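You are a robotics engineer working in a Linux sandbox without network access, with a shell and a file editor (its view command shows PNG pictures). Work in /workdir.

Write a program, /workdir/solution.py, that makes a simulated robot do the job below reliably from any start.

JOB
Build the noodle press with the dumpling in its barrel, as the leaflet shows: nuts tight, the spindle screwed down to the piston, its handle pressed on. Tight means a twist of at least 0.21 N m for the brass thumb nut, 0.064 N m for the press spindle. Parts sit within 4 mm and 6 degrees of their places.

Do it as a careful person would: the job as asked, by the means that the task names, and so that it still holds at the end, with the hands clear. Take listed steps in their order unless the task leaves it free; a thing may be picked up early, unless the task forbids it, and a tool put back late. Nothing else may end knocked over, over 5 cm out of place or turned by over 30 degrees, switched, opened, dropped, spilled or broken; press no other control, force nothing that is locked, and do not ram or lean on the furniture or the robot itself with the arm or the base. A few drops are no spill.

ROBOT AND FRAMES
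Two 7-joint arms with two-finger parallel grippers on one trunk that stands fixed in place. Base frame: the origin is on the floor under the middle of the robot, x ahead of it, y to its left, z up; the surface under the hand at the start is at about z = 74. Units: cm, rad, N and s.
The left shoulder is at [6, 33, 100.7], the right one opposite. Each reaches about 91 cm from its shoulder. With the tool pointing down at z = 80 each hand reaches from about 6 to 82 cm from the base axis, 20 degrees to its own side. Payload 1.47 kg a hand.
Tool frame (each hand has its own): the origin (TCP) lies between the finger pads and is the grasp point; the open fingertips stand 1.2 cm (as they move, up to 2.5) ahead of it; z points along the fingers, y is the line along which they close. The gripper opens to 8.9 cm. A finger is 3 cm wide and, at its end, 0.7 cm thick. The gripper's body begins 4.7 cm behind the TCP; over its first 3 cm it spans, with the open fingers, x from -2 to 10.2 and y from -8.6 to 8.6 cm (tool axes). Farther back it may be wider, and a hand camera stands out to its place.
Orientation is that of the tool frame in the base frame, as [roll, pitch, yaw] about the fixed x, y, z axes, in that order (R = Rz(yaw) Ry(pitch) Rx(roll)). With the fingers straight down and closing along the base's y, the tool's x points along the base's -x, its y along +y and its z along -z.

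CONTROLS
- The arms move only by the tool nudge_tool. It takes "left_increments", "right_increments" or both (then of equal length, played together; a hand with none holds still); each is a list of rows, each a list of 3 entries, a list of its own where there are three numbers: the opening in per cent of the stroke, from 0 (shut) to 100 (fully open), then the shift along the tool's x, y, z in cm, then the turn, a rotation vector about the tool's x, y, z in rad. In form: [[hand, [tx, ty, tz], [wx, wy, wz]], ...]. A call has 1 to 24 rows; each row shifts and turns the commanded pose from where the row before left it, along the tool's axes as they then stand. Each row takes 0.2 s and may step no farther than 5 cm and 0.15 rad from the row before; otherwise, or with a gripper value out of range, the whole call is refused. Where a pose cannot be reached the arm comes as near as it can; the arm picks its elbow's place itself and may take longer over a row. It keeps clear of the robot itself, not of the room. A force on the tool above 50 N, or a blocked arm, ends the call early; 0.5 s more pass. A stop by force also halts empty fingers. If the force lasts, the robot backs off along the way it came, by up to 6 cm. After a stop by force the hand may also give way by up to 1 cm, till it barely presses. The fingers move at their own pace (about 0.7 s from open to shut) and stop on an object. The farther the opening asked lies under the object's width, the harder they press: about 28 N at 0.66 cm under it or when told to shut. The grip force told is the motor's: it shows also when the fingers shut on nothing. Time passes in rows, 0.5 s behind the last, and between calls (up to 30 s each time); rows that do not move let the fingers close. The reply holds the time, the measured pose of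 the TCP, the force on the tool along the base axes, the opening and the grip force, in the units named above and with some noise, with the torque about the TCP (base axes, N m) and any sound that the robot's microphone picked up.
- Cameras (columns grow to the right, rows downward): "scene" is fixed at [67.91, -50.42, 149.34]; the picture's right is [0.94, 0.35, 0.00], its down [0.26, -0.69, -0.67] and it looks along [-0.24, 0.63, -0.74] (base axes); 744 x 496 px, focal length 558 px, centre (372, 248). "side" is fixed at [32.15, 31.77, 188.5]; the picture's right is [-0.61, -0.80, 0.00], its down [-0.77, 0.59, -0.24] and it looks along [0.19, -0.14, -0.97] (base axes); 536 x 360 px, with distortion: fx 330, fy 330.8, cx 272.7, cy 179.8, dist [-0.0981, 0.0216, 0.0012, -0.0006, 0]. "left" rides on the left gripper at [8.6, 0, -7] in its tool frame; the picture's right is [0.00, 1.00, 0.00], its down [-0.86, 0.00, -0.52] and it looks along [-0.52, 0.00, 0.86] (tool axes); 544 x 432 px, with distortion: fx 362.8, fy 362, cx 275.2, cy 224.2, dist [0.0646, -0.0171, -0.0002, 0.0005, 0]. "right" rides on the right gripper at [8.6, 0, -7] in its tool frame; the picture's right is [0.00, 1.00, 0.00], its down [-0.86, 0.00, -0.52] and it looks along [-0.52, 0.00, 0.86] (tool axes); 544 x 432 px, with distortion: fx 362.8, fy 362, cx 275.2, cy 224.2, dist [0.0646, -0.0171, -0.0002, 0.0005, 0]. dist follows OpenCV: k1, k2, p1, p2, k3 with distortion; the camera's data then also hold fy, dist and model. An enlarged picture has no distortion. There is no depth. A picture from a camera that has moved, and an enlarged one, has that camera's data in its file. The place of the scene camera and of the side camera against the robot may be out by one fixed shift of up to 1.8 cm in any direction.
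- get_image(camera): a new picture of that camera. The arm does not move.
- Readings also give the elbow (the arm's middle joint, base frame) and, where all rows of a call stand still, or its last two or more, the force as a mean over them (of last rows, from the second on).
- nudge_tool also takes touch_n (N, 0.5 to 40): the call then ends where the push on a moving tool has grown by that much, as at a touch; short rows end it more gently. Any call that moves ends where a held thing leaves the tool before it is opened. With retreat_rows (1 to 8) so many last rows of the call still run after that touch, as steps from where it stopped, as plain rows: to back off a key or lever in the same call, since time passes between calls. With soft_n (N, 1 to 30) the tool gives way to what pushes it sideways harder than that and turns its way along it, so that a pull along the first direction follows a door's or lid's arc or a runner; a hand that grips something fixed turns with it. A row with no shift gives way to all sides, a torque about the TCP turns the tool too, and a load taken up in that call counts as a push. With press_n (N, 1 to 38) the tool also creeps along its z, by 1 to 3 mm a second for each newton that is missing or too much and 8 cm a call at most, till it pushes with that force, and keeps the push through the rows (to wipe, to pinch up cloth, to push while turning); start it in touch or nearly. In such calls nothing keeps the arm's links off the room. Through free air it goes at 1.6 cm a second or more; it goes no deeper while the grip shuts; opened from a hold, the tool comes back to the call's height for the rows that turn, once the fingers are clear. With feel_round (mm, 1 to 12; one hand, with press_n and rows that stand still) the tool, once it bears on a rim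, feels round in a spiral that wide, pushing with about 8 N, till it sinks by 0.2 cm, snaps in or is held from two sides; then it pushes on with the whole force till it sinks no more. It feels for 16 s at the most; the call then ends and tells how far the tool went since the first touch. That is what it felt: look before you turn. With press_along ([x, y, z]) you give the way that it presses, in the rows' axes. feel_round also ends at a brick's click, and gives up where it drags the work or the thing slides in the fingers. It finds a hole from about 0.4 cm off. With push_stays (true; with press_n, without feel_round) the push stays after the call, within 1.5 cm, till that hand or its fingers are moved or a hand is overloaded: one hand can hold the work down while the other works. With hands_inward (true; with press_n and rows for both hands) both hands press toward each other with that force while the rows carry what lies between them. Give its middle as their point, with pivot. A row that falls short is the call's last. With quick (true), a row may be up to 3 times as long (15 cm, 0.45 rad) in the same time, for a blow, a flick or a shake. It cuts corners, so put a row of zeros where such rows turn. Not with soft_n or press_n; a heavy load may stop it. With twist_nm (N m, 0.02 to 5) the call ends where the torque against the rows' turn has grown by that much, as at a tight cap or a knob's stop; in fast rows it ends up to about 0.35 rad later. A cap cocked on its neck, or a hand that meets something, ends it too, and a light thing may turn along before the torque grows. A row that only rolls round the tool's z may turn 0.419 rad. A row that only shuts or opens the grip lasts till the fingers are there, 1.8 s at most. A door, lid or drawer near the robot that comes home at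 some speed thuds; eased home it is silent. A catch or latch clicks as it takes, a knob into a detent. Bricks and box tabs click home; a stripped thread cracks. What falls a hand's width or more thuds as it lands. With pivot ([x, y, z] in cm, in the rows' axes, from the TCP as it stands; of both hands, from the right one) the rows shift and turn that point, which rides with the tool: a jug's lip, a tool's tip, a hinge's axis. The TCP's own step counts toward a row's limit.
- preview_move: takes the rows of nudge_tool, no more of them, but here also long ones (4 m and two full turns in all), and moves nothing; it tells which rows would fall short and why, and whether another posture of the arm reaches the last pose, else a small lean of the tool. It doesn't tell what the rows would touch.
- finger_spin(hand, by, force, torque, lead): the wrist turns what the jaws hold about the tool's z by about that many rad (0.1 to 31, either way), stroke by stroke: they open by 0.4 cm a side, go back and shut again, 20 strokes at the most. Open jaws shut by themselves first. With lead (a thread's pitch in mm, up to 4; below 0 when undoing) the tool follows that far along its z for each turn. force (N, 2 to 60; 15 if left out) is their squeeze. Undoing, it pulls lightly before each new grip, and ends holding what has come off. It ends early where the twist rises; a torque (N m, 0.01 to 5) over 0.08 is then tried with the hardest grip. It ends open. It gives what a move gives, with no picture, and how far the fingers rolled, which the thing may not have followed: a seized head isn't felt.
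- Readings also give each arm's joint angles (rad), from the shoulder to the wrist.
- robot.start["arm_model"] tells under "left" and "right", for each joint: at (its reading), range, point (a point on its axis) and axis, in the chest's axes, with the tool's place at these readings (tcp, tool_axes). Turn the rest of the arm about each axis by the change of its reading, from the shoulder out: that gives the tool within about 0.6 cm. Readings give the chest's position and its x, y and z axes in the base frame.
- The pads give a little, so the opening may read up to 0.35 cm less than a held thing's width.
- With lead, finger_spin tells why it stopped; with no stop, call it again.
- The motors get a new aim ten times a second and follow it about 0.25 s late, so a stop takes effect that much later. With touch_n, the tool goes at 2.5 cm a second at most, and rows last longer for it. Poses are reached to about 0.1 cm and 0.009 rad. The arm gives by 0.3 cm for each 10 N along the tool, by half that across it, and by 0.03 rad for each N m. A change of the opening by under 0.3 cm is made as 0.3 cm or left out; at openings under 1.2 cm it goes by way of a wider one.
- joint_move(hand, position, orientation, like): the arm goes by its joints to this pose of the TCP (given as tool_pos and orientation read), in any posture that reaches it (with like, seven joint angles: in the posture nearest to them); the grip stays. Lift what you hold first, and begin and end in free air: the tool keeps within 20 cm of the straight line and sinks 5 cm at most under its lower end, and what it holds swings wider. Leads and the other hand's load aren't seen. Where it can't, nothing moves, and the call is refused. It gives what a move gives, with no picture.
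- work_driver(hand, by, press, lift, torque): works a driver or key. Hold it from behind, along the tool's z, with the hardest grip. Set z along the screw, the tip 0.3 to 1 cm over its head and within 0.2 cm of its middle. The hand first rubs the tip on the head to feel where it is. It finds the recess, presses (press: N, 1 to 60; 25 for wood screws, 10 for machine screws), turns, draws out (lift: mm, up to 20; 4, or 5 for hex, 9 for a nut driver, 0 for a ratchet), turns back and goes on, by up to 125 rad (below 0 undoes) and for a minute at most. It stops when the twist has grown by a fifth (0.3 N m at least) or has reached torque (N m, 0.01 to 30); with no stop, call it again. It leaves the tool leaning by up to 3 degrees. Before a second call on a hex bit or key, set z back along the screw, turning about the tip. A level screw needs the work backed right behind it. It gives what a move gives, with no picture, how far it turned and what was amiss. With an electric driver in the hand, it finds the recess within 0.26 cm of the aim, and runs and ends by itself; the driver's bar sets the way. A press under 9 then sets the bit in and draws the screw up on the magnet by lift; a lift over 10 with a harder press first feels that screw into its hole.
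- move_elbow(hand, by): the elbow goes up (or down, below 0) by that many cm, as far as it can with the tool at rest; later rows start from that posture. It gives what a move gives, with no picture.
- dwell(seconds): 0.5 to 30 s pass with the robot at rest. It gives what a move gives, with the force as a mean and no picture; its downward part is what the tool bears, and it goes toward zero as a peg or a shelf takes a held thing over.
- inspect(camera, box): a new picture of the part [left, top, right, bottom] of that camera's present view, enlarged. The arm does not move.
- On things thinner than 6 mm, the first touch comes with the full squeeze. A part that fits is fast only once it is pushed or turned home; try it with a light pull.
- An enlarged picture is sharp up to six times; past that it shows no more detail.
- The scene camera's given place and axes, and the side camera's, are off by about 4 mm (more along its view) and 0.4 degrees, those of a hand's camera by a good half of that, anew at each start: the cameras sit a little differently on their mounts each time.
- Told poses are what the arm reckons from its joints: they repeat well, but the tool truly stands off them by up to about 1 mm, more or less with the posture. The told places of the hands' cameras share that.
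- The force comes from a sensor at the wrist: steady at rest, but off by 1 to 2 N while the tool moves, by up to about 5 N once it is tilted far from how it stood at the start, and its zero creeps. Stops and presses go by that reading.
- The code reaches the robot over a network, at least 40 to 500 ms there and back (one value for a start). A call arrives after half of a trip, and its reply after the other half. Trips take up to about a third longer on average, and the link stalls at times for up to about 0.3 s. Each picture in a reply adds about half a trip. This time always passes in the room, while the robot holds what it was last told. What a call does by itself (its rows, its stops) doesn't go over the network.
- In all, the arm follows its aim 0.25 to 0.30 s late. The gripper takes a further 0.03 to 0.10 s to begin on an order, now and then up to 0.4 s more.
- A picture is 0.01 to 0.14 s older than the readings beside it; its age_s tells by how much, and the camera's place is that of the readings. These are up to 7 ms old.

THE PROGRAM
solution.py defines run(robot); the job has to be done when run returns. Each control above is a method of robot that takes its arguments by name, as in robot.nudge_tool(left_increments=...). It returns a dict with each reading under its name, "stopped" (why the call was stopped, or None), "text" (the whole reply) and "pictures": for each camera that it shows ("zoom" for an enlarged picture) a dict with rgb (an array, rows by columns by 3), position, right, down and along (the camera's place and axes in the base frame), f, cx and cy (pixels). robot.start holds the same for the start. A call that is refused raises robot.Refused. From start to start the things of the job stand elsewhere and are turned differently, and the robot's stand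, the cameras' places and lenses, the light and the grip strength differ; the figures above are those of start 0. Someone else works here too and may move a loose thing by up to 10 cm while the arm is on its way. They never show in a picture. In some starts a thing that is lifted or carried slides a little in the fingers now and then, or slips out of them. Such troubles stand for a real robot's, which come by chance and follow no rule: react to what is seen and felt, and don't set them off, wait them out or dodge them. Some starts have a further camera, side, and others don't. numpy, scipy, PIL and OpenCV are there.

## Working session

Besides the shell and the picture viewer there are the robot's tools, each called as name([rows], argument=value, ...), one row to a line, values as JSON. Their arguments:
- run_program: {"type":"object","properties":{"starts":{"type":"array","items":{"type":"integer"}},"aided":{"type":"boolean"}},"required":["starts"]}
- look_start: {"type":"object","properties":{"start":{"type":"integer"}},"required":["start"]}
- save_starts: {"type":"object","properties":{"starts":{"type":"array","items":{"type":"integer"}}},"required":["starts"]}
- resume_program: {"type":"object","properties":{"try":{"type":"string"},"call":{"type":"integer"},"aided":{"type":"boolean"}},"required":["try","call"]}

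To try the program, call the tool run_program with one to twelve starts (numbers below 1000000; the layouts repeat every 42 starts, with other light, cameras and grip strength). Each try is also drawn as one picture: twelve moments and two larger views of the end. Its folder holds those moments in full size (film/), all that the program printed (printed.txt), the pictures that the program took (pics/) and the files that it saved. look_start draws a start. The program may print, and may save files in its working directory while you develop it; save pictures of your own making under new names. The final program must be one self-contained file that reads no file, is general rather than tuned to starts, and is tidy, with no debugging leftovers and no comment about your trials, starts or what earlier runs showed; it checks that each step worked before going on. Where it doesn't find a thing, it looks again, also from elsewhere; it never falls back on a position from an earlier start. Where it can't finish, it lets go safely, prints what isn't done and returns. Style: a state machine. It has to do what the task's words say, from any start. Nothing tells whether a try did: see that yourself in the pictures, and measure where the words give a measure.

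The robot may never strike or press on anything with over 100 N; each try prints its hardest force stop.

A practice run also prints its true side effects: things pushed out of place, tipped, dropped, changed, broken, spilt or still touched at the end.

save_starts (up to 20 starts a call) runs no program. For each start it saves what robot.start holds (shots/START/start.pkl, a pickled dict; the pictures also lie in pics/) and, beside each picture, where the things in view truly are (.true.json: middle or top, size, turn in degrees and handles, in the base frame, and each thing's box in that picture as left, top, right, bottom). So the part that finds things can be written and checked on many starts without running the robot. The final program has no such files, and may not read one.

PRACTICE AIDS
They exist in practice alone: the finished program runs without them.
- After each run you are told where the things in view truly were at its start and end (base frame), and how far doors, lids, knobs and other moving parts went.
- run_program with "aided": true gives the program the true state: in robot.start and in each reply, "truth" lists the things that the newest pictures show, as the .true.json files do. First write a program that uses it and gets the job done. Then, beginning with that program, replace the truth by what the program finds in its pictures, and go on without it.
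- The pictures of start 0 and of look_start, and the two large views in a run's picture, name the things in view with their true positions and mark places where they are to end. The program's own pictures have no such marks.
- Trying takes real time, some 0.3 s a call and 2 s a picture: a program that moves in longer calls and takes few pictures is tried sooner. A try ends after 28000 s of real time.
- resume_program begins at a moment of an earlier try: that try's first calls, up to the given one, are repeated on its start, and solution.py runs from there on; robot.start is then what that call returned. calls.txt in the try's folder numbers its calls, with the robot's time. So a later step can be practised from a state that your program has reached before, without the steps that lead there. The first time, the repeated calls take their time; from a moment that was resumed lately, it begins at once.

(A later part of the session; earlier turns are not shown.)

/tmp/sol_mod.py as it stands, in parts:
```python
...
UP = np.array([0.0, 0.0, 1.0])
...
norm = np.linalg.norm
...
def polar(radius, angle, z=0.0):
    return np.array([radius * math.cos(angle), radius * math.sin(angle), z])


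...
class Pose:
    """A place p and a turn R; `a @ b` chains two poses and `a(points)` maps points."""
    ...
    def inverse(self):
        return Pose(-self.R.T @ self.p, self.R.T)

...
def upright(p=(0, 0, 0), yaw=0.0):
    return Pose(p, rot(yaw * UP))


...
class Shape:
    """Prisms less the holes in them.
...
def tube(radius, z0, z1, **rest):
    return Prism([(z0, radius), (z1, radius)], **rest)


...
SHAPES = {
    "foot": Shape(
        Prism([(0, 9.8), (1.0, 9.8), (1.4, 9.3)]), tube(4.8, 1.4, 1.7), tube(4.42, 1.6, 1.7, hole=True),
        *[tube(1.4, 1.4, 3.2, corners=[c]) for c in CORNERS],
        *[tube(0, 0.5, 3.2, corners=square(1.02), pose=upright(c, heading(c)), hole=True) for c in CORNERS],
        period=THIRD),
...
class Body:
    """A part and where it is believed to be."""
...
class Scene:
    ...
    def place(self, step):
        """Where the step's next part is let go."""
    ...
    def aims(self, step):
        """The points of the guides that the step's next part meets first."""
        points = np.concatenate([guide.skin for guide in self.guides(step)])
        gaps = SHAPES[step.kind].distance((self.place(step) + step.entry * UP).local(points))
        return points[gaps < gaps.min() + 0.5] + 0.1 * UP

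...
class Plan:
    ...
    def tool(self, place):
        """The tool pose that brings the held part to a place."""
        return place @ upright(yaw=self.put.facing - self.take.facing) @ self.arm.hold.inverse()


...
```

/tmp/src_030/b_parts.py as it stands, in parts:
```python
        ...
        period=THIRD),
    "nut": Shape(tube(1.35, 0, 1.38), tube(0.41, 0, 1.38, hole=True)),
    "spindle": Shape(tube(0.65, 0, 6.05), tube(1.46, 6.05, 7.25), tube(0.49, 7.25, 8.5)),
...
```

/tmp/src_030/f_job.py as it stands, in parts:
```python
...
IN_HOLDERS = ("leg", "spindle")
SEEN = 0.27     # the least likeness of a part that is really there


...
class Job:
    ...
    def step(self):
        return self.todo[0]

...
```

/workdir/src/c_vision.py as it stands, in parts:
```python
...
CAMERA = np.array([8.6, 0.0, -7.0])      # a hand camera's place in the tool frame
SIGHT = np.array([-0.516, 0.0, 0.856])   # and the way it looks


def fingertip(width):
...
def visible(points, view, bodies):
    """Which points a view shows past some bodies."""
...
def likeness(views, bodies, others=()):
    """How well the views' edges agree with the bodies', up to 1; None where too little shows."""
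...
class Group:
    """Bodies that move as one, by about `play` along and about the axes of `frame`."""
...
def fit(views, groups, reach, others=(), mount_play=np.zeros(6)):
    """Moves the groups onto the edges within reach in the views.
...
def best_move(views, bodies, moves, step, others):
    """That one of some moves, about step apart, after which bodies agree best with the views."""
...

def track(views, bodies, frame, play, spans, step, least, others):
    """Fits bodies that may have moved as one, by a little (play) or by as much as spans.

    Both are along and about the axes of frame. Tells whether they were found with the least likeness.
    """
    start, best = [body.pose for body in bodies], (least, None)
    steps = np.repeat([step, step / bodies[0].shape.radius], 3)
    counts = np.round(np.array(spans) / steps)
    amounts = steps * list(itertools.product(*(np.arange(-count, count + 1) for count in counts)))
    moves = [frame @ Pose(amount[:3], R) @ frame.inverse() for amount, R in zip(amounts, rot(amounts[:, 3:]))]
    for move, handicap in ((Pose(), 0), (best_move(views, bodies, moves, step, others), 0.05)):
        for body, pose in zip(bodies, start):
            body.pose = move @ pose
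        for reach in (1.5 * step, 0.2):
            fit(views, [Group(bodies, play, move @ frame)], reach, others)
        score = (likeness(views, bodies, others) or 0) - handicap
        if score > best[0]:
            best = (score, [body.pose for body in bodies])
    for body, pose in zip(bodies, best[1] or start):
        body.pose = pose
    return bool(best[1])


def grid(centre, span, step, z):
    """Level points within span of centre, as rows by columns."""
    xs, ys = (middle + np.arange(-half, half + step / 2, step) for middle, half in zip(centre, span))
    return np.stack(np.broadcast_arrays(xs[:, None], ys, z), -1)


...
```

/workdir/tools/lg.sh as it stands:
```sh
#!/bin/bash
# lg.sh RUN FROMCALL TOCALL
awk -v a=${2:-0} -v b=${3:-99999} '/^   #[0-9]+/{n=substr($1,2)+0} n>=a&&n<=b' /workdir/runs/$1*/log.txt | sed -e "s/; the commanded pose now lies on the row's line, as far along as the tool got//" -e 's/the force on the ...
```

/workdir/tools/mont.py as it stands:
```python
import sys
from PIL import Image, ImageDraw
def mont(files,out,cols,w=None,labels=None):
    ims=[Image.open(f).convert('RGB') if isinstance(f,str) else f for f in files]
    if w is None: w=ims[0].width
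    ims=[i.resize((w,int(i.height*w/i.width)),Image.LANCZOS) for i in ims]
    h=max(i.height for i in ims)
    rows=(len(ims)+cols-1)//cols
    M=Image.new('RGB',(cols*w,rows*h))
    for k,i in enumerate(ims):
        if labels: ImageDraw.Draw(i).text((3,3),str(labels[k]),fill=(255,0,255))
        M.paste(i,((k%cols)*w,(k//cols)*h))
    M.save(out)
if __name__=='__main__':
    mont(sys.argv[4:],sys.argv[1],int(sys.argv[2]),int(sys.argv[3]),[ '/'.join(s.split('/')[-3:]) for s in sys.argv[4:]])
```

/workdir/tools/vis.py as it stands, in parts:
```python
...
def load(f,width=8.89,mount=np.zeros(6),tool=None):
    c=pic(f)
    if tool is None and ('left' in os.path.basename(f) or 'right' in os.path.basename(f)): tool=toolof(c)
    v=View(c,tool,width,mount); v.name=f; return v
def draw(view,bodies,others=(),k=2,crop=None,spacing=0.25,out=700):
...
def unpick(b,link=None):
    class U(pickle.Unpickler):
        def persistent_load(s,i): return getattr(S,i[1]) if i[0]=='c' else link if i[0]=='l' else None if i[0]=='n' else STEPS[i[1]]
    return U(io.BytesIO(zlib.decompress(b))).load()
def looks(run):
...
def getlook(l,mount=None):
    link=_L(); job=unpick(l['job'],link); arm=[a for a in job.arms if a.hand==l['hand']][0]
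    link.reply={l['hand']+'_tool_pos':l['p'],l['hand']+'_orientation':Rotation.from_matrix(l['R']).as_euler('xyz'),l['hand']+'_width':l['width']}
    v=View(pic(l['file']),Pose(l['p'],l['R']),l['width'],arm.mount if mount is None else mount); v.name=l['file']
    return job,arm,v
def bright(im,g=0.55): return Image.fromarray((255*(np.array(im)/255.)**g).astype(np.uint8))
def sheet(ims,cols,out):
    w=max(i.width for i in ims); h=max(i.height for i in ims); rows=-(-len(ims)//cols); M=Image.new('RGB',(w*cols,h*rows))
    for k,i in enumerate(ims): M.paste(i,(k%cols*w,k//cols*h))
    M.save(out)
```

```bash
cd /workdir && python3 - <<'E'
p='src/c_vision.py'; s=open(p).read()
a=s.index('def track('); b=s.index('def grid(centre')
s=s[:a]+'''def track(views, bodies, frame, play, moves, step, others):
    """Fits bodies where they are believed to be, or after one of some moves if that is clearly better.

    Tells whether they show at all; if not, they stay as they were.
    """
    start, best = [body.pose for body in bodies], (SEEN, None)
    for move, handicap in ((Pose(), 0), (best_move(views, bodies, moves, step, others), 0.1)):
        for body, pose in zip(bodies, start):
            body.pose = move @ pose
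        for reach in (2 * step, 0.25):
            fit(views, [Group(bodies, play, move @ frame)], reach, others)
        score = (likeness(views, bodies, others) or 0) - handicap
        if score > best[0]:
            best = (score, [body.pose for body in bodies])
    for body, pose in zip(bodies, best[1] or start):
        body.pose = pose
    return bool(best[1])


'''+s[b:]
s=s.replace('''SIGHT = np.array([-0.516, 0.0, 0.856])   # and the way it looks
''','''SIGHT = np.array([-0.516, 0.0, 0.856])   # and the way it looks
SEEN = 0.3                               # the least likeness of a part that is really there
''')
open(p,'w').write(s)
p='src/f_job.py'; s=open(p).read()
s=s.replace("SEEN = 0.27     # the least likeness of a part that is really there\n","")
open(p,'w').write(s)
E
cat > /tmp/b.py <<'E'
import sys; sys.path.insert(0,'/workdir/tools')
from vis import *
def see(job,arm,v):
    roll=0.03 if job.step.kind=='dish' else 0.003
    along=np.cross(v.tool.R[:,1],UP); along/=norm(along)
    moves=[Pose(t*along) for t in np.arange(-1.6,1.7,.2)]+[Pose(t*UP) for t in np.arange(-2.6,1,.2)]
    return track([v],[arm.load],v.tool,[0.2,0.05,0.1,roll,0.02,0.003],moves,0.2,job.scene.press)
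for run in sys.argv[1:]:
    L=looks(run); seen=set()
    for n,l in L.items():
        if l['state']=='ALIGN':
            job,arm,v=getlook(l); k=job.step.kind
            along=np.cross(v.tool.R[:,1],UP); along/=norm(along)
            p0=arm.load.pose; ok=see(job,arm,v); p1=arm.load.pose; d0=p1.p-p0.p
            out=f"{run[9:]} {n} {k:8s} {ok} d({d0@along:.2f} {d0[2]:.2f}) l{likeness([v],[arm.load],job.scene.press):.2f} |"; bad=norm(d0)>0.3 or not ok
            for d in(along*.8,along*-.8,along*.3,1.5*UP,.5*UP):
                arm.load.pose=p1+d; ok=see(job,arm,v); e=(arm.load.pose.p-p1.p); out+=f" {int(ok)}({e@along:.2f} {e[2]:.2f})"; bad|=abs(e@along)>0.15 or abs(e[2])>.35
            if bad: print(out)
E
python3 /tmp/b.py 030_start25 030_start7 030_start3 | cut -c1-150
```

```text
25 60 leg      True d(-0.02 -0.10) l0.59 | 1(-0.00 -0.08) 1(-0.00 -0.08) 1(-0.00 -0.11) 1(-0.03 1.39) 1(-0.03 0.55)
25 62 leg      True d(0.00 -0.08) l0.61 | 1(-0.00 -0.04) 1(-0.00 -0.04) 1(-0.00 -0.08) 1(-0.04 1.47) 1(0.01 0.40)
25 81 leg      True d(-0.01 -0.00) l0.44 | 1(0.01 0.00) 1(0.01 -0.00) 1(0.20 -2.00) 1(-0.27 1.53) 1(-0.16 0.59)
25 83 leg      True d(-0.02 0.01) l0.51 | 1(0.00 0.00) 1(-0.00 0.00) 1(-0.00 -0.01) 1(-0.30 1.51) 1(-0.09 0.51)
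25 104 leg      True d(-0.12 -0.03) l0.62 | 1(0.01 -0.02) 1(0.01 -0.02) 1(-0.04 0.00) 1(0.08 -0.31) 1(-0.11 0.51)
25 106 leg      True d(0.02 0.03) l0.66 | 1(-0.00 0.02) 1(-0.00 0.02) 1(-0.05 0.05) 1(-0.02 0.11) 1(-0.15 0.52)
25 218 dumpling True d(-0.01 -0.06) l0.78 | 1(-0.02 -0.00) 1(-0.03 0.02) 1(0.19 -0.96) 1(0.00 -0.09) 1(-0.15 0.48)
25 257 piston   True d(0.00 -0.06) l0.76 | 1(0.00 -0.02) 1(0.00 -0.02) 1(-0.00 0.01) 1(0.01 -0.06) 1(-0.06 0.44)
25 304 sleeve   True d(0.03 0.00) l0.62 | 1(-0.00 0.05) 1(0.00 0.05) 1(0.07 -0.66) 1(0.00 -0.00) 1(0.01 -0.00)
25 306 sleeve   True d(-0.01 0.02) l0.62 | 1(-0.00 0.03) 1(-0.00 0.03) 1(-0.06 -0.64) 1(0.00 0.08) 1(-0.00 0.34)
25 371 nut      True d(-0.07 0.05) l0.47 | 1(0.75 -1.19) 1(-0.01 0.02) 1(0.22 -0.05) 1(-0.05 0.07) 1(-0.20 0.46)
25 374 nut      True d(0.01 0.02) l0.54 | 1(0.79 -1.14) 1(-0.01 0.01) 1(-0.01 0.01) 1(-0.04 0.05) 1(-0.20 0.45)
25 524 nut      True d(-0.02 -0.01) l0.51 | 1(0.85 -0.74) 1(0.17 -0.09) 1(0.20 -0.14) 1(0.05 0.08) 1(0.05 0.08)
25 526 nut      True d(0.11 -0.06) l0.47 | 1(0.81 -0.74) 1(0.10 -0.12) 1(0.10 -0.13) 1(-0.04 0.02) 1(-0.04 0.03)
25 604 nut      True d(0.06 0.03) l0.46 | 1(0.67 -0.58) 1(-0.02 0.01) 1(0.14 -0.11) 1(-0.07 0.04) 1(-0.07 0.05)
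25 606 nut      True d(0.01 -0.08) l0.61 | 1(0.68 -0.46) 1(0.15 -0.10) 1(0.17 -0.11) 1(-0.02 0.01) 1(-0.02 0.01)
25 784 handle   True d(0.58 0.10) l0.52 | 1(-0.01 -0.00) 1(-0.01 0.00) 1(-0.01 0.00) 1(-0.01 -0.00) 1(-0.01 0.01)
25 786 handle   True d(0.78 -0.00) l0.51 | 1(0.00 -0.01) 1(0.00 -0.00) 1(-0.00 -0.01) 1(0.00 -0.00) 1(-0.28 0.60)
7 58 leg      True d(-0.01 0.00) l0.59 | 1(-0.02 -0.01) 1(-0.02 -0.00) 1(-0.03 -0.04) 1(-0.06 0.08) 1(-0.21 0.45)
7 60 leg      True d(0.06 -0.01) l0.59 | 1(0.00 -0.00) 1(0.00 -0.00) 1(0.01 -0.05) 1(0.03 -0.09) 1(-0.17 0.46)
7 79 leg      True d(-0.10 0.01) l0.59 | 1(-0.01 0.00) 1(-0.01 0.00) 1(-0.06 0.02) 1(0.02 -0.09) 1(-0.15 0.49)
7 81 leg      True d(0.03 0.01) l0.64 | 1(-0.01 0.01) 1(-0.01 0.01) 1(-0.14 0.04) 1(0.02 -0.09) 1(-0.25 0.51)
7 100 leg      True d(-0.09 0.02) l0.44 | 1(-0.00 0.02) 1(-0.01 0.02) 1(-0.02 0.01) 1(-0.04 0.11) 1(-0.32 0.47)
7 102 leg      True d(0.01 0.01) l0.56 | 1(0.00 0.01) 1(-0.01 0.01) 1(-0.01 0.01) 1(0.05 -0.08) 1(-0.17 0.44)
7 195 dumpling True d(0.33 -0.13) l0.58 | 1(0.70 -0.91) 1(0.00 -0.02) 1(0.02 -0.04) 1(0.03 -0.06) 1(-0.04 0.04)
7 213 piston   True d(0.16 -0.07) l0.78 | 1(0.00 0.00) 1(0.00 0.00) 1(0.00 -0.02) 1(-0.00 0.02) 1(-0.16 0.39)
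7 215 piston   True d(-0.02 0.00) l0.67 | 1(-0.00 0.00) 1(-0.00 0.00) 1(0.00 -0.02) 1(-0.01 0.03) 1(-0.17 0.41)
7 317 nut      True d(0.06 -0.01) l0.40 | 1(0.81 -0.70) 1(0.18 -0.12) 1(0.19 -0.15) 1(-0.03 1.59) 1(-0.20 0.38)
7 319 nut      True d(-0.03 -0.05) l0.46 | 1(0.63 -0.52) 1(0.13 -0.09) 1(0.19 -0.13) 1(0.07 1.45) 1(-0.19 0.35)
7 395 nut      True d(0.18 -0.11) l0.61 | 1(0.84 -0.71) 1(0.08 -0.07) 1(0.10 -0.10) 1(0.00 -0.01) 1(0.00 -0.01)
7 397 nut      True d(0.06 -0.03) l0.52 | 1(0.71 -0.55) 1(0.07 -0.06) 1(0.07 -0.06) 1(-0.03 0.03) 1(-0.03 0.03)
7 475 nut      True d(0.19 -0.11) l0.71 | 1(0.83 -0.69) 1(0.08 -0.07) 1(0.11 -0.09) 1(0.00 -0.01) 1(-0.39 0.35)
7 477 nut      True d(0.04 -0.09) l0.63 | 1(0.83 -0.66) 1(0.06 -0.05) 1(0.08 -0.07) 1(-0.00 0.00) 1(0.01 -0.01)
3 57 leg      True d(-0.15 0.02) l0.73 | 1(0.00 0.03) 1(0.01 0.03) 1(-0.02 0.04) 1(0.02 -0.07) 1(-0.10 0.51)
3 59 leg      True d(0.14 0.02) l0.66 | 1(0.01 0.02) 1(0.01 0.02) 1(-0.05 0.03) 1(0.02 -0.07) 1(-0.12 0.50)
3 78 leg      True d(-0.09 -0.01) l0.63 | 1(0.01 -0.01) 1(0.01 -0.01) 1(-0.01 0.02) 1(0.05 -0.25) 1(-0.11 0.49)
3 80 leg      True d(0.07 0.00) l0.64 | 1(-0.00 0.01) 1(-0.00 0.01) 1(-0.02 0.02) 1(0.01 -0.07) 1(-0.12 0.49)
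3 99 leg      True d(-0.43 0.05) l0.59 | 1(0.10 0.00) 1(0.10 -0.03) 1(0.41 -1.45) 1(0.08 -0.29) 1(-0.04 0.52)
3 103 leg      True d(0.22 -0.05) l0.34 | 1(0.93 0.02) 0(-0.80 0.00) 0(0.30 0.00) 0(0.00 1.50) 0(0.00 0.50)
3 168 barrel   True d(0.27 -0.29) l0.84 | 1(0.01 -0.01) 1(0.01 -0.01) 1(0.01 -0.01) 1(0.01 -0.01) 1(-0.01 0.01)
```

```bash
cd /workdir && cat > /tmp/a.py <<'E'
import sys; sys.path.insert(0,'/workdir/tools')
from vis import *
ims=[]
for run,ns in(('030_start7',(317,395,475)),('030_start25',(371,524,604))):
    L=looks(run)
    for n in ns:
        job,arm,v=getlook(L[n]); ims.append(bright(draw(v,[arm.load],crop=1,out=420),0.7))
sheet(ims,3,'/tmp/o.png')
E
python3 /tmp/a.py
```

```text
(no output)
```

View /tmp/o.png

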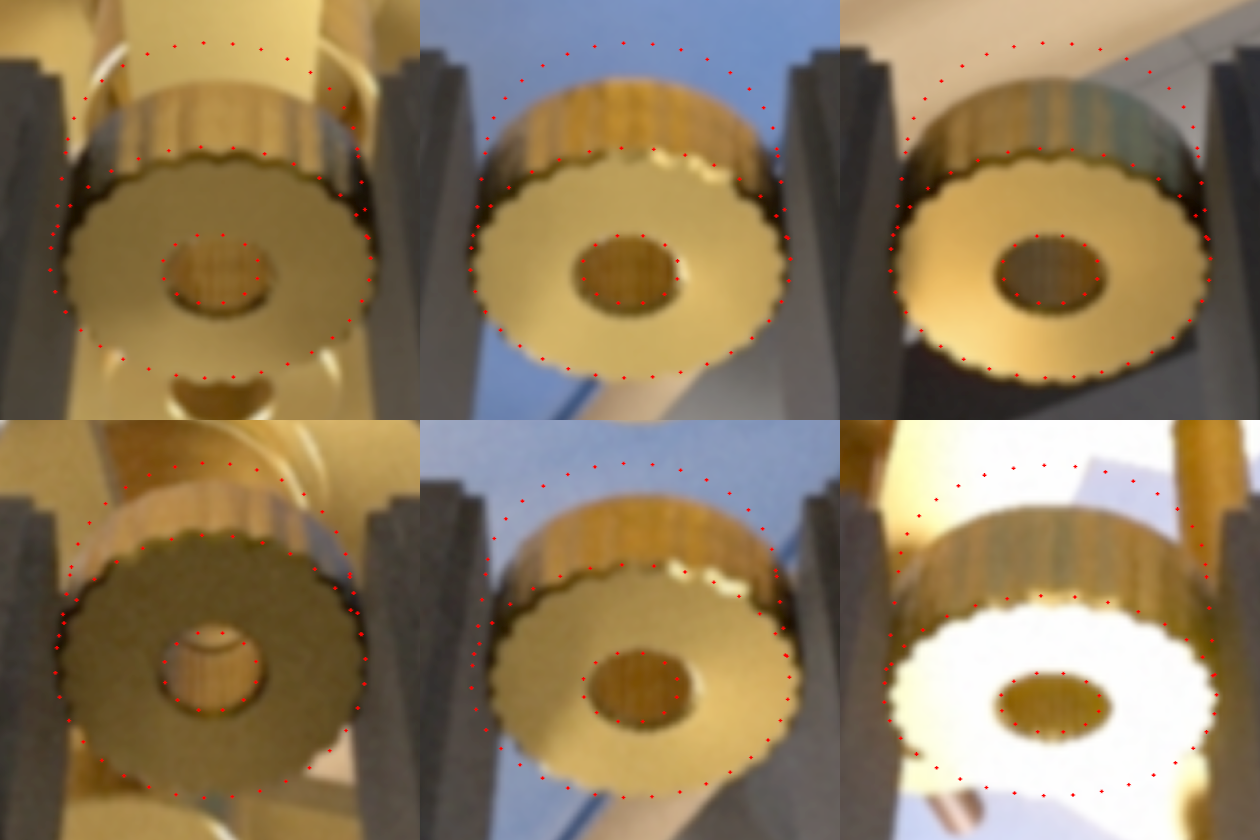

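```bash
cd /workdir && cat > /tmp/a.py <<'E'
import sys; sys.path.insert(0,'/workdir/tools')
from vis import *
D=[]
for run in('030_start7','030_start25','030_start0'):
    L=looks(run)
    for n,l in L.items():
        if l['state'] in('ALIGN','REACH'):
            job=unpick(l['job'],None)
            if job.todo[0].kind=='nut':
                job,arm,v=getlook(l); D.append((l['state'],job,arm,v,job.part.pose))
def ev(z0,top,R,hole,boss):
    S.SHAPES['nut']=Shape(tube(boss,0,z0+0.01),tube(R,z0,top),tube(hole,0,top,hole=True))
    out={'ALIGN':[],'REACH':[]}; d=[]
    for st,job,arm,v,p in D:
        b=Body('nut',p)
        fit([v],[Group([b],[.2,.2,0,0,0,0])],0.3); out[st].append(likeness([v],[b]))
    print(z0,top,R,hole,boss,{k:round(np.mean(x),3) for k,x in out.items()})
for z0 in(.2,.3,.4,.5): ev(z0,1.38,1.35,.41,.6)
for top in(1.3,1.34,1.42): ev(.4,top,1.35,.41,.6)
for R in(1.3,1.33,1.38): ev(.4,1.38,R,.41,.6)
for h in(.44,.47): ev(.4,1.38,1.35,h,.6)
for b in(.75,.9,1.05): ev(.4,1.38,1.35,.41,b)
ims=[]
for st,job,arm,v,p in D:
    if st=='REACH' and len(ims)<8: ims.append(bright(draw(v,[Body('nut',p)],crop=1,out=300),0.7))
sheet(ims,4,'/tmp/o.png')
E
python3 /tmp/a.py
```

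```text
0.2 1.38 1.35 0.41 0.6 {'ALIGN': np.float64(0.601), 'REACH': np.float64(0.722)}
0.3 1.38 1.35 0.41 0.6 {'ALIGN': np.float64(0.637), 'REACH': np.float64(0.728)}
0.4 1.38 1.35 0.41 0.6 {'ALIGN': np.float64(0.665), 'REACH': np.float64(0.729)}
0.5 1.38 1.35 0.41 0.6 {'ALIGN': np.float64(0.667), 'REACH': np.float64(0.727)}
0.4 1.3 1.35 0.41 0.6 {'ALIGN': np.float64(0.664), 'REACH': np.float64(0.721)}
0.4 1.34 1.35 0.41 0.6 {'ALIGN': np.float64(0.671), 'REACH': np.float64(0.723)}
0.4 1.42 1.35 0.41 0.6 {'ALIGN': np.float64(0.651), 'REACH': np.float64(0.74)}
0.4 1.38 1.3 0.41 0.6 {'ALIGN': np.float64(0.674), 'REACH': np.float64(0.694)}
0.4 1.38 1.33 0.41 0.6 {'ALIGN': np.float64(0.676), 'REACH': np.float64(0.712)}
0.4 1.38 1.38 0.41 0.6 {'ALIGN': np.float64(0.646), 'REACH': np.float64(0.745)}
0.4 1.38 1.35 0.44 0.6 {'ALIGN': np.float64(0.671), 'REACH': np.float64(0.719)}
0.4 1.38 1.35 0.47 0.6 {'ALIGN': np.float64(0.679), 'REACH': np.float64(0.709)}
0.4 1.38 1.35 0.41 0.75 {'ALIGN': np.float64(0.665), 'REACH': np.float64(0.729)}
0.4 1.38 1.35 0.41 0.9 {'ALIGN': np.float64(0.666), 'REACH': np.float64(0.729)}
0.4 1.38 1.35 0.41 1.05 {'ALIGN': np.float64(0.667), 'REACH': np.float64(0.729)}
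```

View /tmp/o.png

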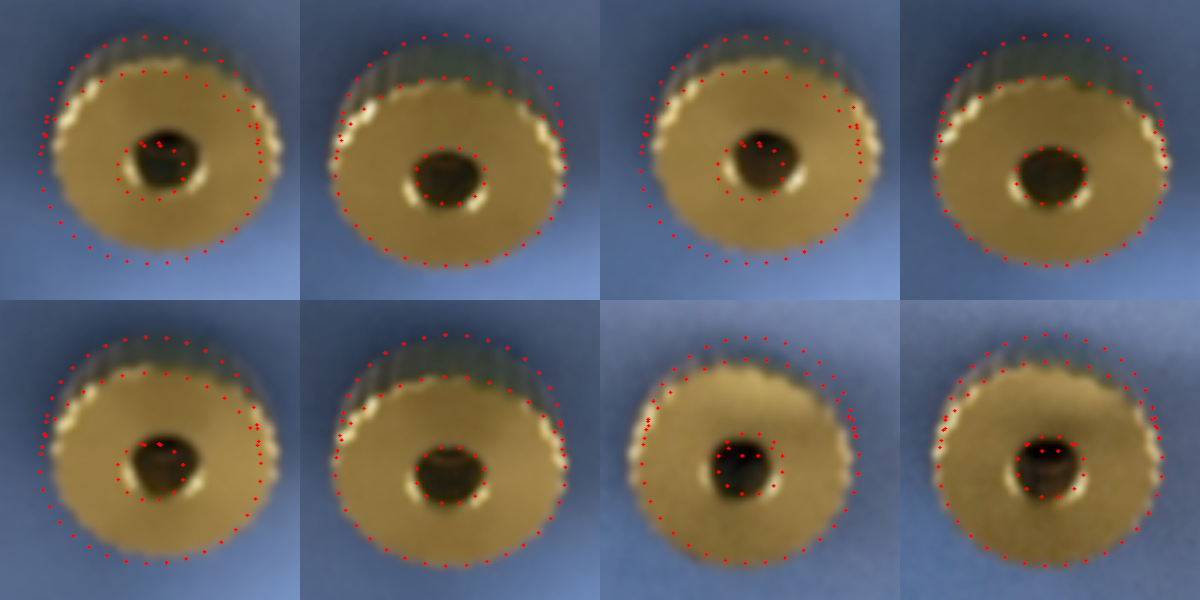

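```bash
cd /workdir && python3 - <<'E'
p='src/b_parts.py'; s=open(p).read()
s=s.replace('Shape(tube(1.35, 0, 1.38), tube(0.41, 0, 1.38, hole=True))','Shape(tube(0.75, 0, 0.42), tube(1.35, 0.42, 1.38), tube(0.44, 0, 1.38, hole=True))')
open(p,'w').write(s)
E
cat > /tmp/c.py <<'E'
import sys; sys.path.insert(0,'/workdir/tools')
from vis import *
rng=np.random.default_rng(1)
def see(job,views,step=0.2,count=5,turn=0.002):
    press=job.scene.press; frame=upright(press[0].pose.p); r=np.arange(-count,count+1)*step
    moves=[frame@upright([x,y,0],yaw)@frame.inverse() for x,y,yaw in itertools.product(r,r,np.arange(-3,4)*step/7)]
    return track(views,press,frame,[2*step,2*step,0,0,0,turn],moves,step,job.scene.loose)
def shift(job,m):
    f=upright(job.scene.press[0].pose.p)
    for b in job.scene.press: b.pose=f@m@f.inverse()@b.pose
for run in sys.argv[1:]:
    L=looks(run); seen=set(); N=0
    for n,l in L.items():
        if l['state'] in('ALIGN','CHECK'):
            job,arm,v=getlook(l); k=job.step.kind; foot=job.scene.press[0]
            if l['state']=='ALIGN' and visible(job.scene.aims(job.step),v,job.scene.bodies).mean()<0.2: continue
            p0=foot.pose; t=time.time(); ok=see(job,[v]); t=time.time()-t; p1=foot.pose; d0=p1.p-p0.p; base=[b.pose for b in job.scene.press]
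            out=f"{run[9:]} {n} {l['state'][0]} {k:8s} {ok} d({d0[0]:.2f} {d0[1]:.2f} {57.3*(p1.yaw-p0.yaw):.1f}) l{likeness([v],job.scene.press,job.scene.loose):.2f} {t:.1f}s |"; bad=norm(d0)>0.35 or not ok; N+=1
            for m in(upright(polar(.45,rng.uniform(0,7)),0),upright(polar(.8,rng.uniform(0,7)),0.035)):
                for b,p in zip(job.scene.press,base): b.pose=p
                shift(job,m); ok=see(job,[v]); e=foot.pose.p-p1.p; ey=57.3*(foot.pose.yaw-p1.yaw); out+=f" {int(ok)}({e[0]:.2f} {e[1]:.2f} {ey:.1f})"; bad|=norm(e)>0.12 or abs(ey)>1
            if bad: print(out)
    print(N,'looks')
E
(python3 /tmp/c.py 030_start13 030_start25 > /tmp/c1.txt &  python3 /tmp/c.py 030_start7 > /tmp/c2.txt; wait); cat /tmp/c1.txt /tmp/c2.txt | cut -c1-150
```

```text
13 39 A dish     True d(0.00 0.00 0.0) l0.65 0.3s | 1(0.00 -0.01 1.6) 1(0.01 -0.00 0.4)
13 66 C leg      True d(0.22 0.32 0.0) l0.73 0.4s | 1(-0.01 -0.02 0.0) 1(-0.03 -0.06 2.0)
13 68 C leg      True d(0.13 0.35 0.0) l0.79 0.9s | 1(0.03 0.11 0.0) 1(0.14 -0.00 2.0)
13 89 A leg      True d(0.02 -0.02 0.0) l0.66 0.6s | 1(0.05 -0.04 0.0) 1(-0.09 0.05 2.0)
15 looks
25 38 A dish     True d(0.00 0.02 0.0) l0.66 0.5s | 1(-0.00 -0.00 0.0) 1(0.00 -0.01 -1.3)
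25 48 C dish     True d(0.01 0.11 0.0) l0.69 0.5s | 1(-0.00 0.00 0.0) 1(-0.06 0.11 2.0)
25 69 C leg      True d(-0.02 -0.03 -0.0) l0.63 0.5s | 1(-0.00 0.00 -0.0) 1(0.01 0.16 -1.3)
25 71 C leg      True d(-0.09 0.01 -0.0) l0.68 0.4s | 1(-0.06 0.33 -3.3) 1(0.00 -0.00 0.3)
25 106 A leg      True d(0.01 0.03 0.0) l0.60 0.4s | 1(0.03 0.22 0.0) 1(0.01 -0.01 0.2)
25 127 A plate    True d(-0.16 0.15 0.0) l0.59 0.8s | 1(-0.14 0.07 1.6) 1(-0.01 -0.01 0.3)
25 226 C dumpling True d(-0.07 0.04 -0.1) l0.67 1.8s | 1(0.00 -0.01 -0.0) 1(-0.01 -0.04 -1.1)
25 278 A sleeve   True d(-0.21 0.13 -0.0) l0.65 2.6s | 1(0.26 0.20 -0.0) 1(-0.03 -0.01 0.3)
25 304 A sleeve   True d(0.08 -0.08 -0.0) l0.65 0.6s | 1(0.14 -0.21 0.0) 1(0.12 -0.21 0.4)
25 380 C nut      True d(-0.06 0.04 0.1) l0.68 1.1s | 1(0.01 -0.03 -0.0) 1(-0.02 0.01 -1.1)
25 524 A nut      True d(-0.03 0.01 0.0) l0.66 0.7s | 1(-0.00 0.00 -0.0) 1(-0.02 -0.01 -1.2)
25 532 C nut      True d(0.03 0.01 -0.1) l0.69 2.5s | 1(-0.01 -0.00 -0.1) 1(-0.06 -0.02 -1.2)
25 534 C nut      True d(0.01 -0.01 -0.1) l0.66 3.5s | 1(-0.08 0.03 -0.1) 1(-0.06 -0.01 -1.2)
61 looks
7 46 C dish     True d(0.02 0.00 -0.0) l0.72 0.4s | 1(-0.00 0.00 -0.0) 1(-0.02 0.00 -1.2)
7 60 A leg      True d(-0.03 -0.02 -0.0) l0.69 1.1s | 1(0.00 -0.00 -0.0) 1(-0.05 0.07 2.0)
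7 100 A leg      True d(-0.22 0.19 0.0) l0.74 0.4s | 1(-0.15 -0.18 0.0) 1(-0.04 -0.01 2.0)
7 102 A leg      True d(-0.02 -0.05 0.0) l0.75 0.4s | 1(0.14 0.08 0.0) 1(-0.07 -0.18 2.0)
7 109 C leg      True d(0.12 0.09 0.0) l0.70 0.4s | 1(-0.15 -0.24 0.0) 1(-0.04 0.01 0.4)
7 122 A plate    True d(0.18 -0.32 -0.0) l0.62 0.6s | 1(0.00 0.00 -0.0) 1(0.00 0.14 -1.3)
7 131 C plate    True d(-0.03 0.02 0.0) l0.76 1.3s | 1(0.00 -0.00 0.0) 1(0.01 -0.24 2.0)
7 193 A dumpling True d(-0.03 0.01 -0.0) l0.77 1.1s | 1(-0.00 -0.00 -0.0) 1(0.00 -0.15 -1.2)
7 195 A dumpling True d(-0.00 -0.01 0.0) l0.73 0.8s | 1(0.00 -0.00 0.0) 1(-0.01 0.01 -1.2)
7 264 C sleeve   True d(-0.00 0.00 -0.1) l0.82 1.5s | 1(-0.00 -0.00 -0.1) 1(0.00 -0.05 -1.0)
7 317 A nut      True d(-0.00 -0.02 -0.1) l0.72 1.0s | 1(-0.12 0.13 0.0) 1(0.01 -0.02 0.3)
7 395 A nut      True d(0.02 -0.06 -0.0) l0.72 1.5s | 1(0.00 0.00 -0.0) 1(-0.08 0.03 -1.2)
64 looks
```

```bash
cd /workdir && python3 - <<'E'
p='src/c_vision.py'; s=open(p).read()
s=s.replace('def track(views, bodies, frame, play, moves, step, others):','def track(views, bodies, frame, play, moves, step, doubt, others):')
s=s.replace('or after one of some moves if that is clearly better.','or after one of some moves if that is better by doubt.')
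s=s.replace('others), 0.1)):','others), doubt)):')
open(p,'w').write(s)
E
sed -i -e 's/turn=0.002/turn=0.008/' -e 's/moves,step,job/moves,step,0.02,job/' /tmp/c.py
(python3 /tmp/c.py 030_start13 030_start25 > /tmp/c1.txt &  python3 /tmp/c.py 030_start7 > /tmp/c2.txt; wait); cat /tmp/c1.txt /tmp/c2.txt | cut -c1-150
```

```text
13 37 A dish     True d(0.01 -0.04 -0.1) l0.71 0.5s | 1(0.00 0.00 -0.0) 1(0.00 -0.00 1.9)
13 66 C leg      True d(0.18 0.37 1.0) l0.76 0.5s | 1(0.00 -0.00 -0.0) 1(0.00 -0.00 -0.0)
13 68 C leg      True d(0.24 0.27 -0.3) l0.79 0.4s | 1(-0.08 0.13 0.8) 1(-0.06 0.01 1.8)
15 looks
25 71 C leg      True d(-0.09 0.01 0.0) l0.68 0.4s | 1(-0.06 0.26 -2.8) 1(-0.00 0.00 0.1)
25 127 A plate    True d(-0.16 0.15 0.1) l0.59 0.9s | 1(-0.04 0.02 0.7) 1(-0.13 0.07 1.4)
25 304 A sleeve   True d(0.08 -0.08 -0.3) l0.66 0.6s | 1(0.15 -0.20 0.2) 1(0.12 -0.21 0.8)
61 looks
7 100 A leg      True d(-0.23 0.20 0.4) l0.74 0.7s | 1(-0.04 -0.01 1.5) 1(-0.02 -0.00 2.0)
7 102 A leg      True d(-0.02 -0.05 0.0) l0.75 0.4s | 1(0.00 0.00 0.0) 1(-0.01 0.01 1.9)
7 193 A dumpling True d(-0.03 0.00 -0.0) l0.77 0.6s | 1(-0.00 -0.00 -0.0) 1(0.00 -0.14 -1.1)
64 looks
```

```bash
cd /workdir && cat > /tmp/d.py <<'E'
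import sys; sys.path.insert(0,'/workdir/tools')
from vis import *
out={}
for run in sys.argv[1:]:
    for d in sorted(glob.glob(f'/workdir/runs/{run}*')):
        if not os.path.exists(d+'/state.pkl'): continue
        for n,st,k,b in pickle.load(open(d+'/state.pkl','rb'))['snaps']:
            if st=='RELEASE':
                job=unpick(b); out.setdefault(k,[]).append(round(float(job.part.pose.p[2]-job.scene.place(job.step).p[2]),2))
for k,v in out.items(): print(k,v)
E
python3 /tmp/d.py 030; tools/lg.sh 030_start0 | awk '/^SEAT piston/,/^CHECK piston/' | cut -c1-170;  tools/lg.sh 030_start0 | awk '/^SEAT nut/,/^CHECK nut/' | cut -c1-170 | head -8
```

```text
dish [0.02, 0.15, -0.08, -0.13, -0.19]
leg [0.04, -0.01, -0.06, 0.06, -0.21, -0.0, 0.01, 0.03, 0.03, 0.16, -0.0, 0.01, 0.04]
plate [-0.0, -0.0, -0.11, -0.02]
cup [-0.06, -0.03, -0.1, -0.11]
barrel [-0.12, -0.1, 0.64, -0.15]
dumpling [-0.01, 0.0, -0.04]
piston [-0.02, -0.14, -0.06]
sleeve [-0.06, 0.01, -0.0, -0.0, -0.0, 0.02, 0.01, -0.01, -0.02]
yoke [0.03, 0.03, 0.07]
nut [0.01, -0.09, -0.08, 0.1, -0.07, 0.0, 0.19, -0.13, 0.09]
spindle [0.09, 0.02, 0.16]
handle [0.14, 0.04, -0.04]
SEAT piston call 220 t 401 
 #221 [402.7] L nudge 2 p[61.13 24.98 95.73] f[0.2 0. -1.9] t[0.01 0.03 -0.01] w1.6 g28.2 q[0.14 1.72 0.17] 
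 #222 [406.1] L nudge 14 {touch_n: 5} p[61.12 24.97 94.35] f[0.2 -0.3 -2.] t[0.05 0.04 0.] w1.6 g28.2 q[0.13 1.75 0.17] 
 #223 [407.3] L nudge 3 {touch_n: 10} p[61.17 24.98 93.25] f[0.4 0.1 -2.] t[-0.02 0.06 -0.01] w1.6 g28.5 q[0.13 1.76 0.17] 
 #224 [410.3] L nudge 13 {touch_n: 3} p[61.21 24.98 92.52] f[0.3 -0.2 -1.7] t[0.04 0.08 0.] w1.6 g27.8 q[0.13 1.77 0.17] stopped in row 12 : TOUCH
RELEASE piston call 224 t 410 
 #225 [411.3] L nudge 1 p[61.22 24.98 92.54] f[0.4 -0.1 0.] t[0.02 0.06 -0.01] w3.53 g0.1 q[0.13 1.77 0.17] 
 #226 [412.8] L nudge 4 p[61.04 24.96 97.1] f[0.1 -0.1 0.1] t[0.03 0.01 0.] w3.53 g0.0 q[0.13 1.7 0.17] 
CHECK piston call 226 t 413 
SEAT nut call 325 t 572 
 #326 [573.3] L nudge 2 p[68.38 24.92 98.8] f[0. -0.4 -0.2] t[0.05 0. -0.01] w2.81 g28.0 q[-0. 1.21 0.14] 
 #327 [576.2] L nudge 11 {touch_n: 5} p[68.41 24.94 97.87] f[-0.1 0.5 -0.2] t[-0.02 0.04 -0.01] w2.81 g28.0 q[-0. 1.24 0.14] stopped in row 11 : TOUCH
 #328 [577.9] L nudge 6 {touch_n: 4} p[68.41 24.95 97.87] f[0.4 0.5 0.1] t[-0.03 0.01 -0.01] w2.81 g27.5 q[0. 1.24 0.14] stopped in row 5 : TOUCH
RELEASE nut call 328 t 578 
 #329 [578.9] L nudge 1 p[68.41 24.95 97.87] f[0.1 0.2 -0.2] t[-0.03 0.01 -0.02] w4.41 g0.1 q[-0. 1.24 0.14] 
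 #330 [580.1] L nudge 3 p[68.34 24.96 101.36] f[0.3 -0.3 -0.2] t[0.05 0.05 -0.02] w4.41 g0.0 q[0. 1.13 0.14] 
CHECK nut call 330 t 580 
```

```bash
cd /workdir && cat > /tmp/d.py <<'E'
import sys; sys.path.insert(0,'/workdir/tools')
from vis import *
out={}
for run in sys.argv[1:]:
    for d in sorted(glob.glob(f'/workdir/runs/{run}*')):
        if not os.path.exists(d+'/state.pkl'): continue
        for n,st,k,b in pickle.load(open(d+'/state.pkl','rb'))['snaps']:
            if st=='ALIGN': h0=unpick(b).plan.arm.hold
            if st=='RELEASE':
                job=unpick(b); tool=job.part.pose@job.plan.arm.hold.inverse(); P=tool@h0; pl=job.scene.place(job.step)
                out.setdefault(k,[]).append((round(float(P.p[2]-pl.p[2]),2),round(float(norm((P.p-job.part.pose.p)[:2])),2)))
for k,v in out.items(): print(k,[x[0] for x in v],[x[1] for x in v])
E
python3 /tmp/d.py 030
```

```text
dish [0.27, 0.58, 0.13, 0.11, 0.05] [0.2, 0.06, 0.09, 0.16, 0.13]
leg [0.01, -0.04, -0.01, 0.03, -0.03, -0.02, 0.02, -0.01, 0.04, 0.16, 0.0, -0.0, 0.0] [0.14, 0.17, 0.1, 0.14, 0.02, 0.03, 0.12, 0.03, 0.07, 0.18, 0.08, 0.08, 0.07]
plate [0.04, 0.02, -0.06, 0.02] [0.06, 0.14, 0.09, 0.15]
cup [-0.01, 0.03, 0.02, -0.01] [0.12, 0.07, 0.17, 0.07]
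barrel [-0.01, -0.0, 1.01, -0.03] [0.11, 0.1, 0.28, 0.12]
dumpling [0.21, 0.21, -0.03] [0.26, 0.13, 0.02]
piston [0.06, -0.01, 0.01] [0.15, 0.08, 0.16]
sleeve [-0.03, 0.02, 0.0, -0.01, -0.02, 0.01, -0.01, -0.02, -0.02] [0.2, 0.17, 0.14, 0.02, 0.03, 0.03, 0.07, 0.08, 0.11]
yoke [0.0, -0.01, 0.0] [0.04, 0.05, 0.08]
nut [0.07, 0.06, 0.02, 0.04, 0.05, 0.06, 0.29, 0.01, 0.28] [0.06, 0.19, 0.34, 0.05, 0.16, 0.08, 0.12, 0.24, 0.24]
spindle [0.06, 0.1, 0.1] [0.12, 0.11, 0.13]
handle [-0.01, -0.03, -0.13] [0.14, 0.07, 0.2]
```

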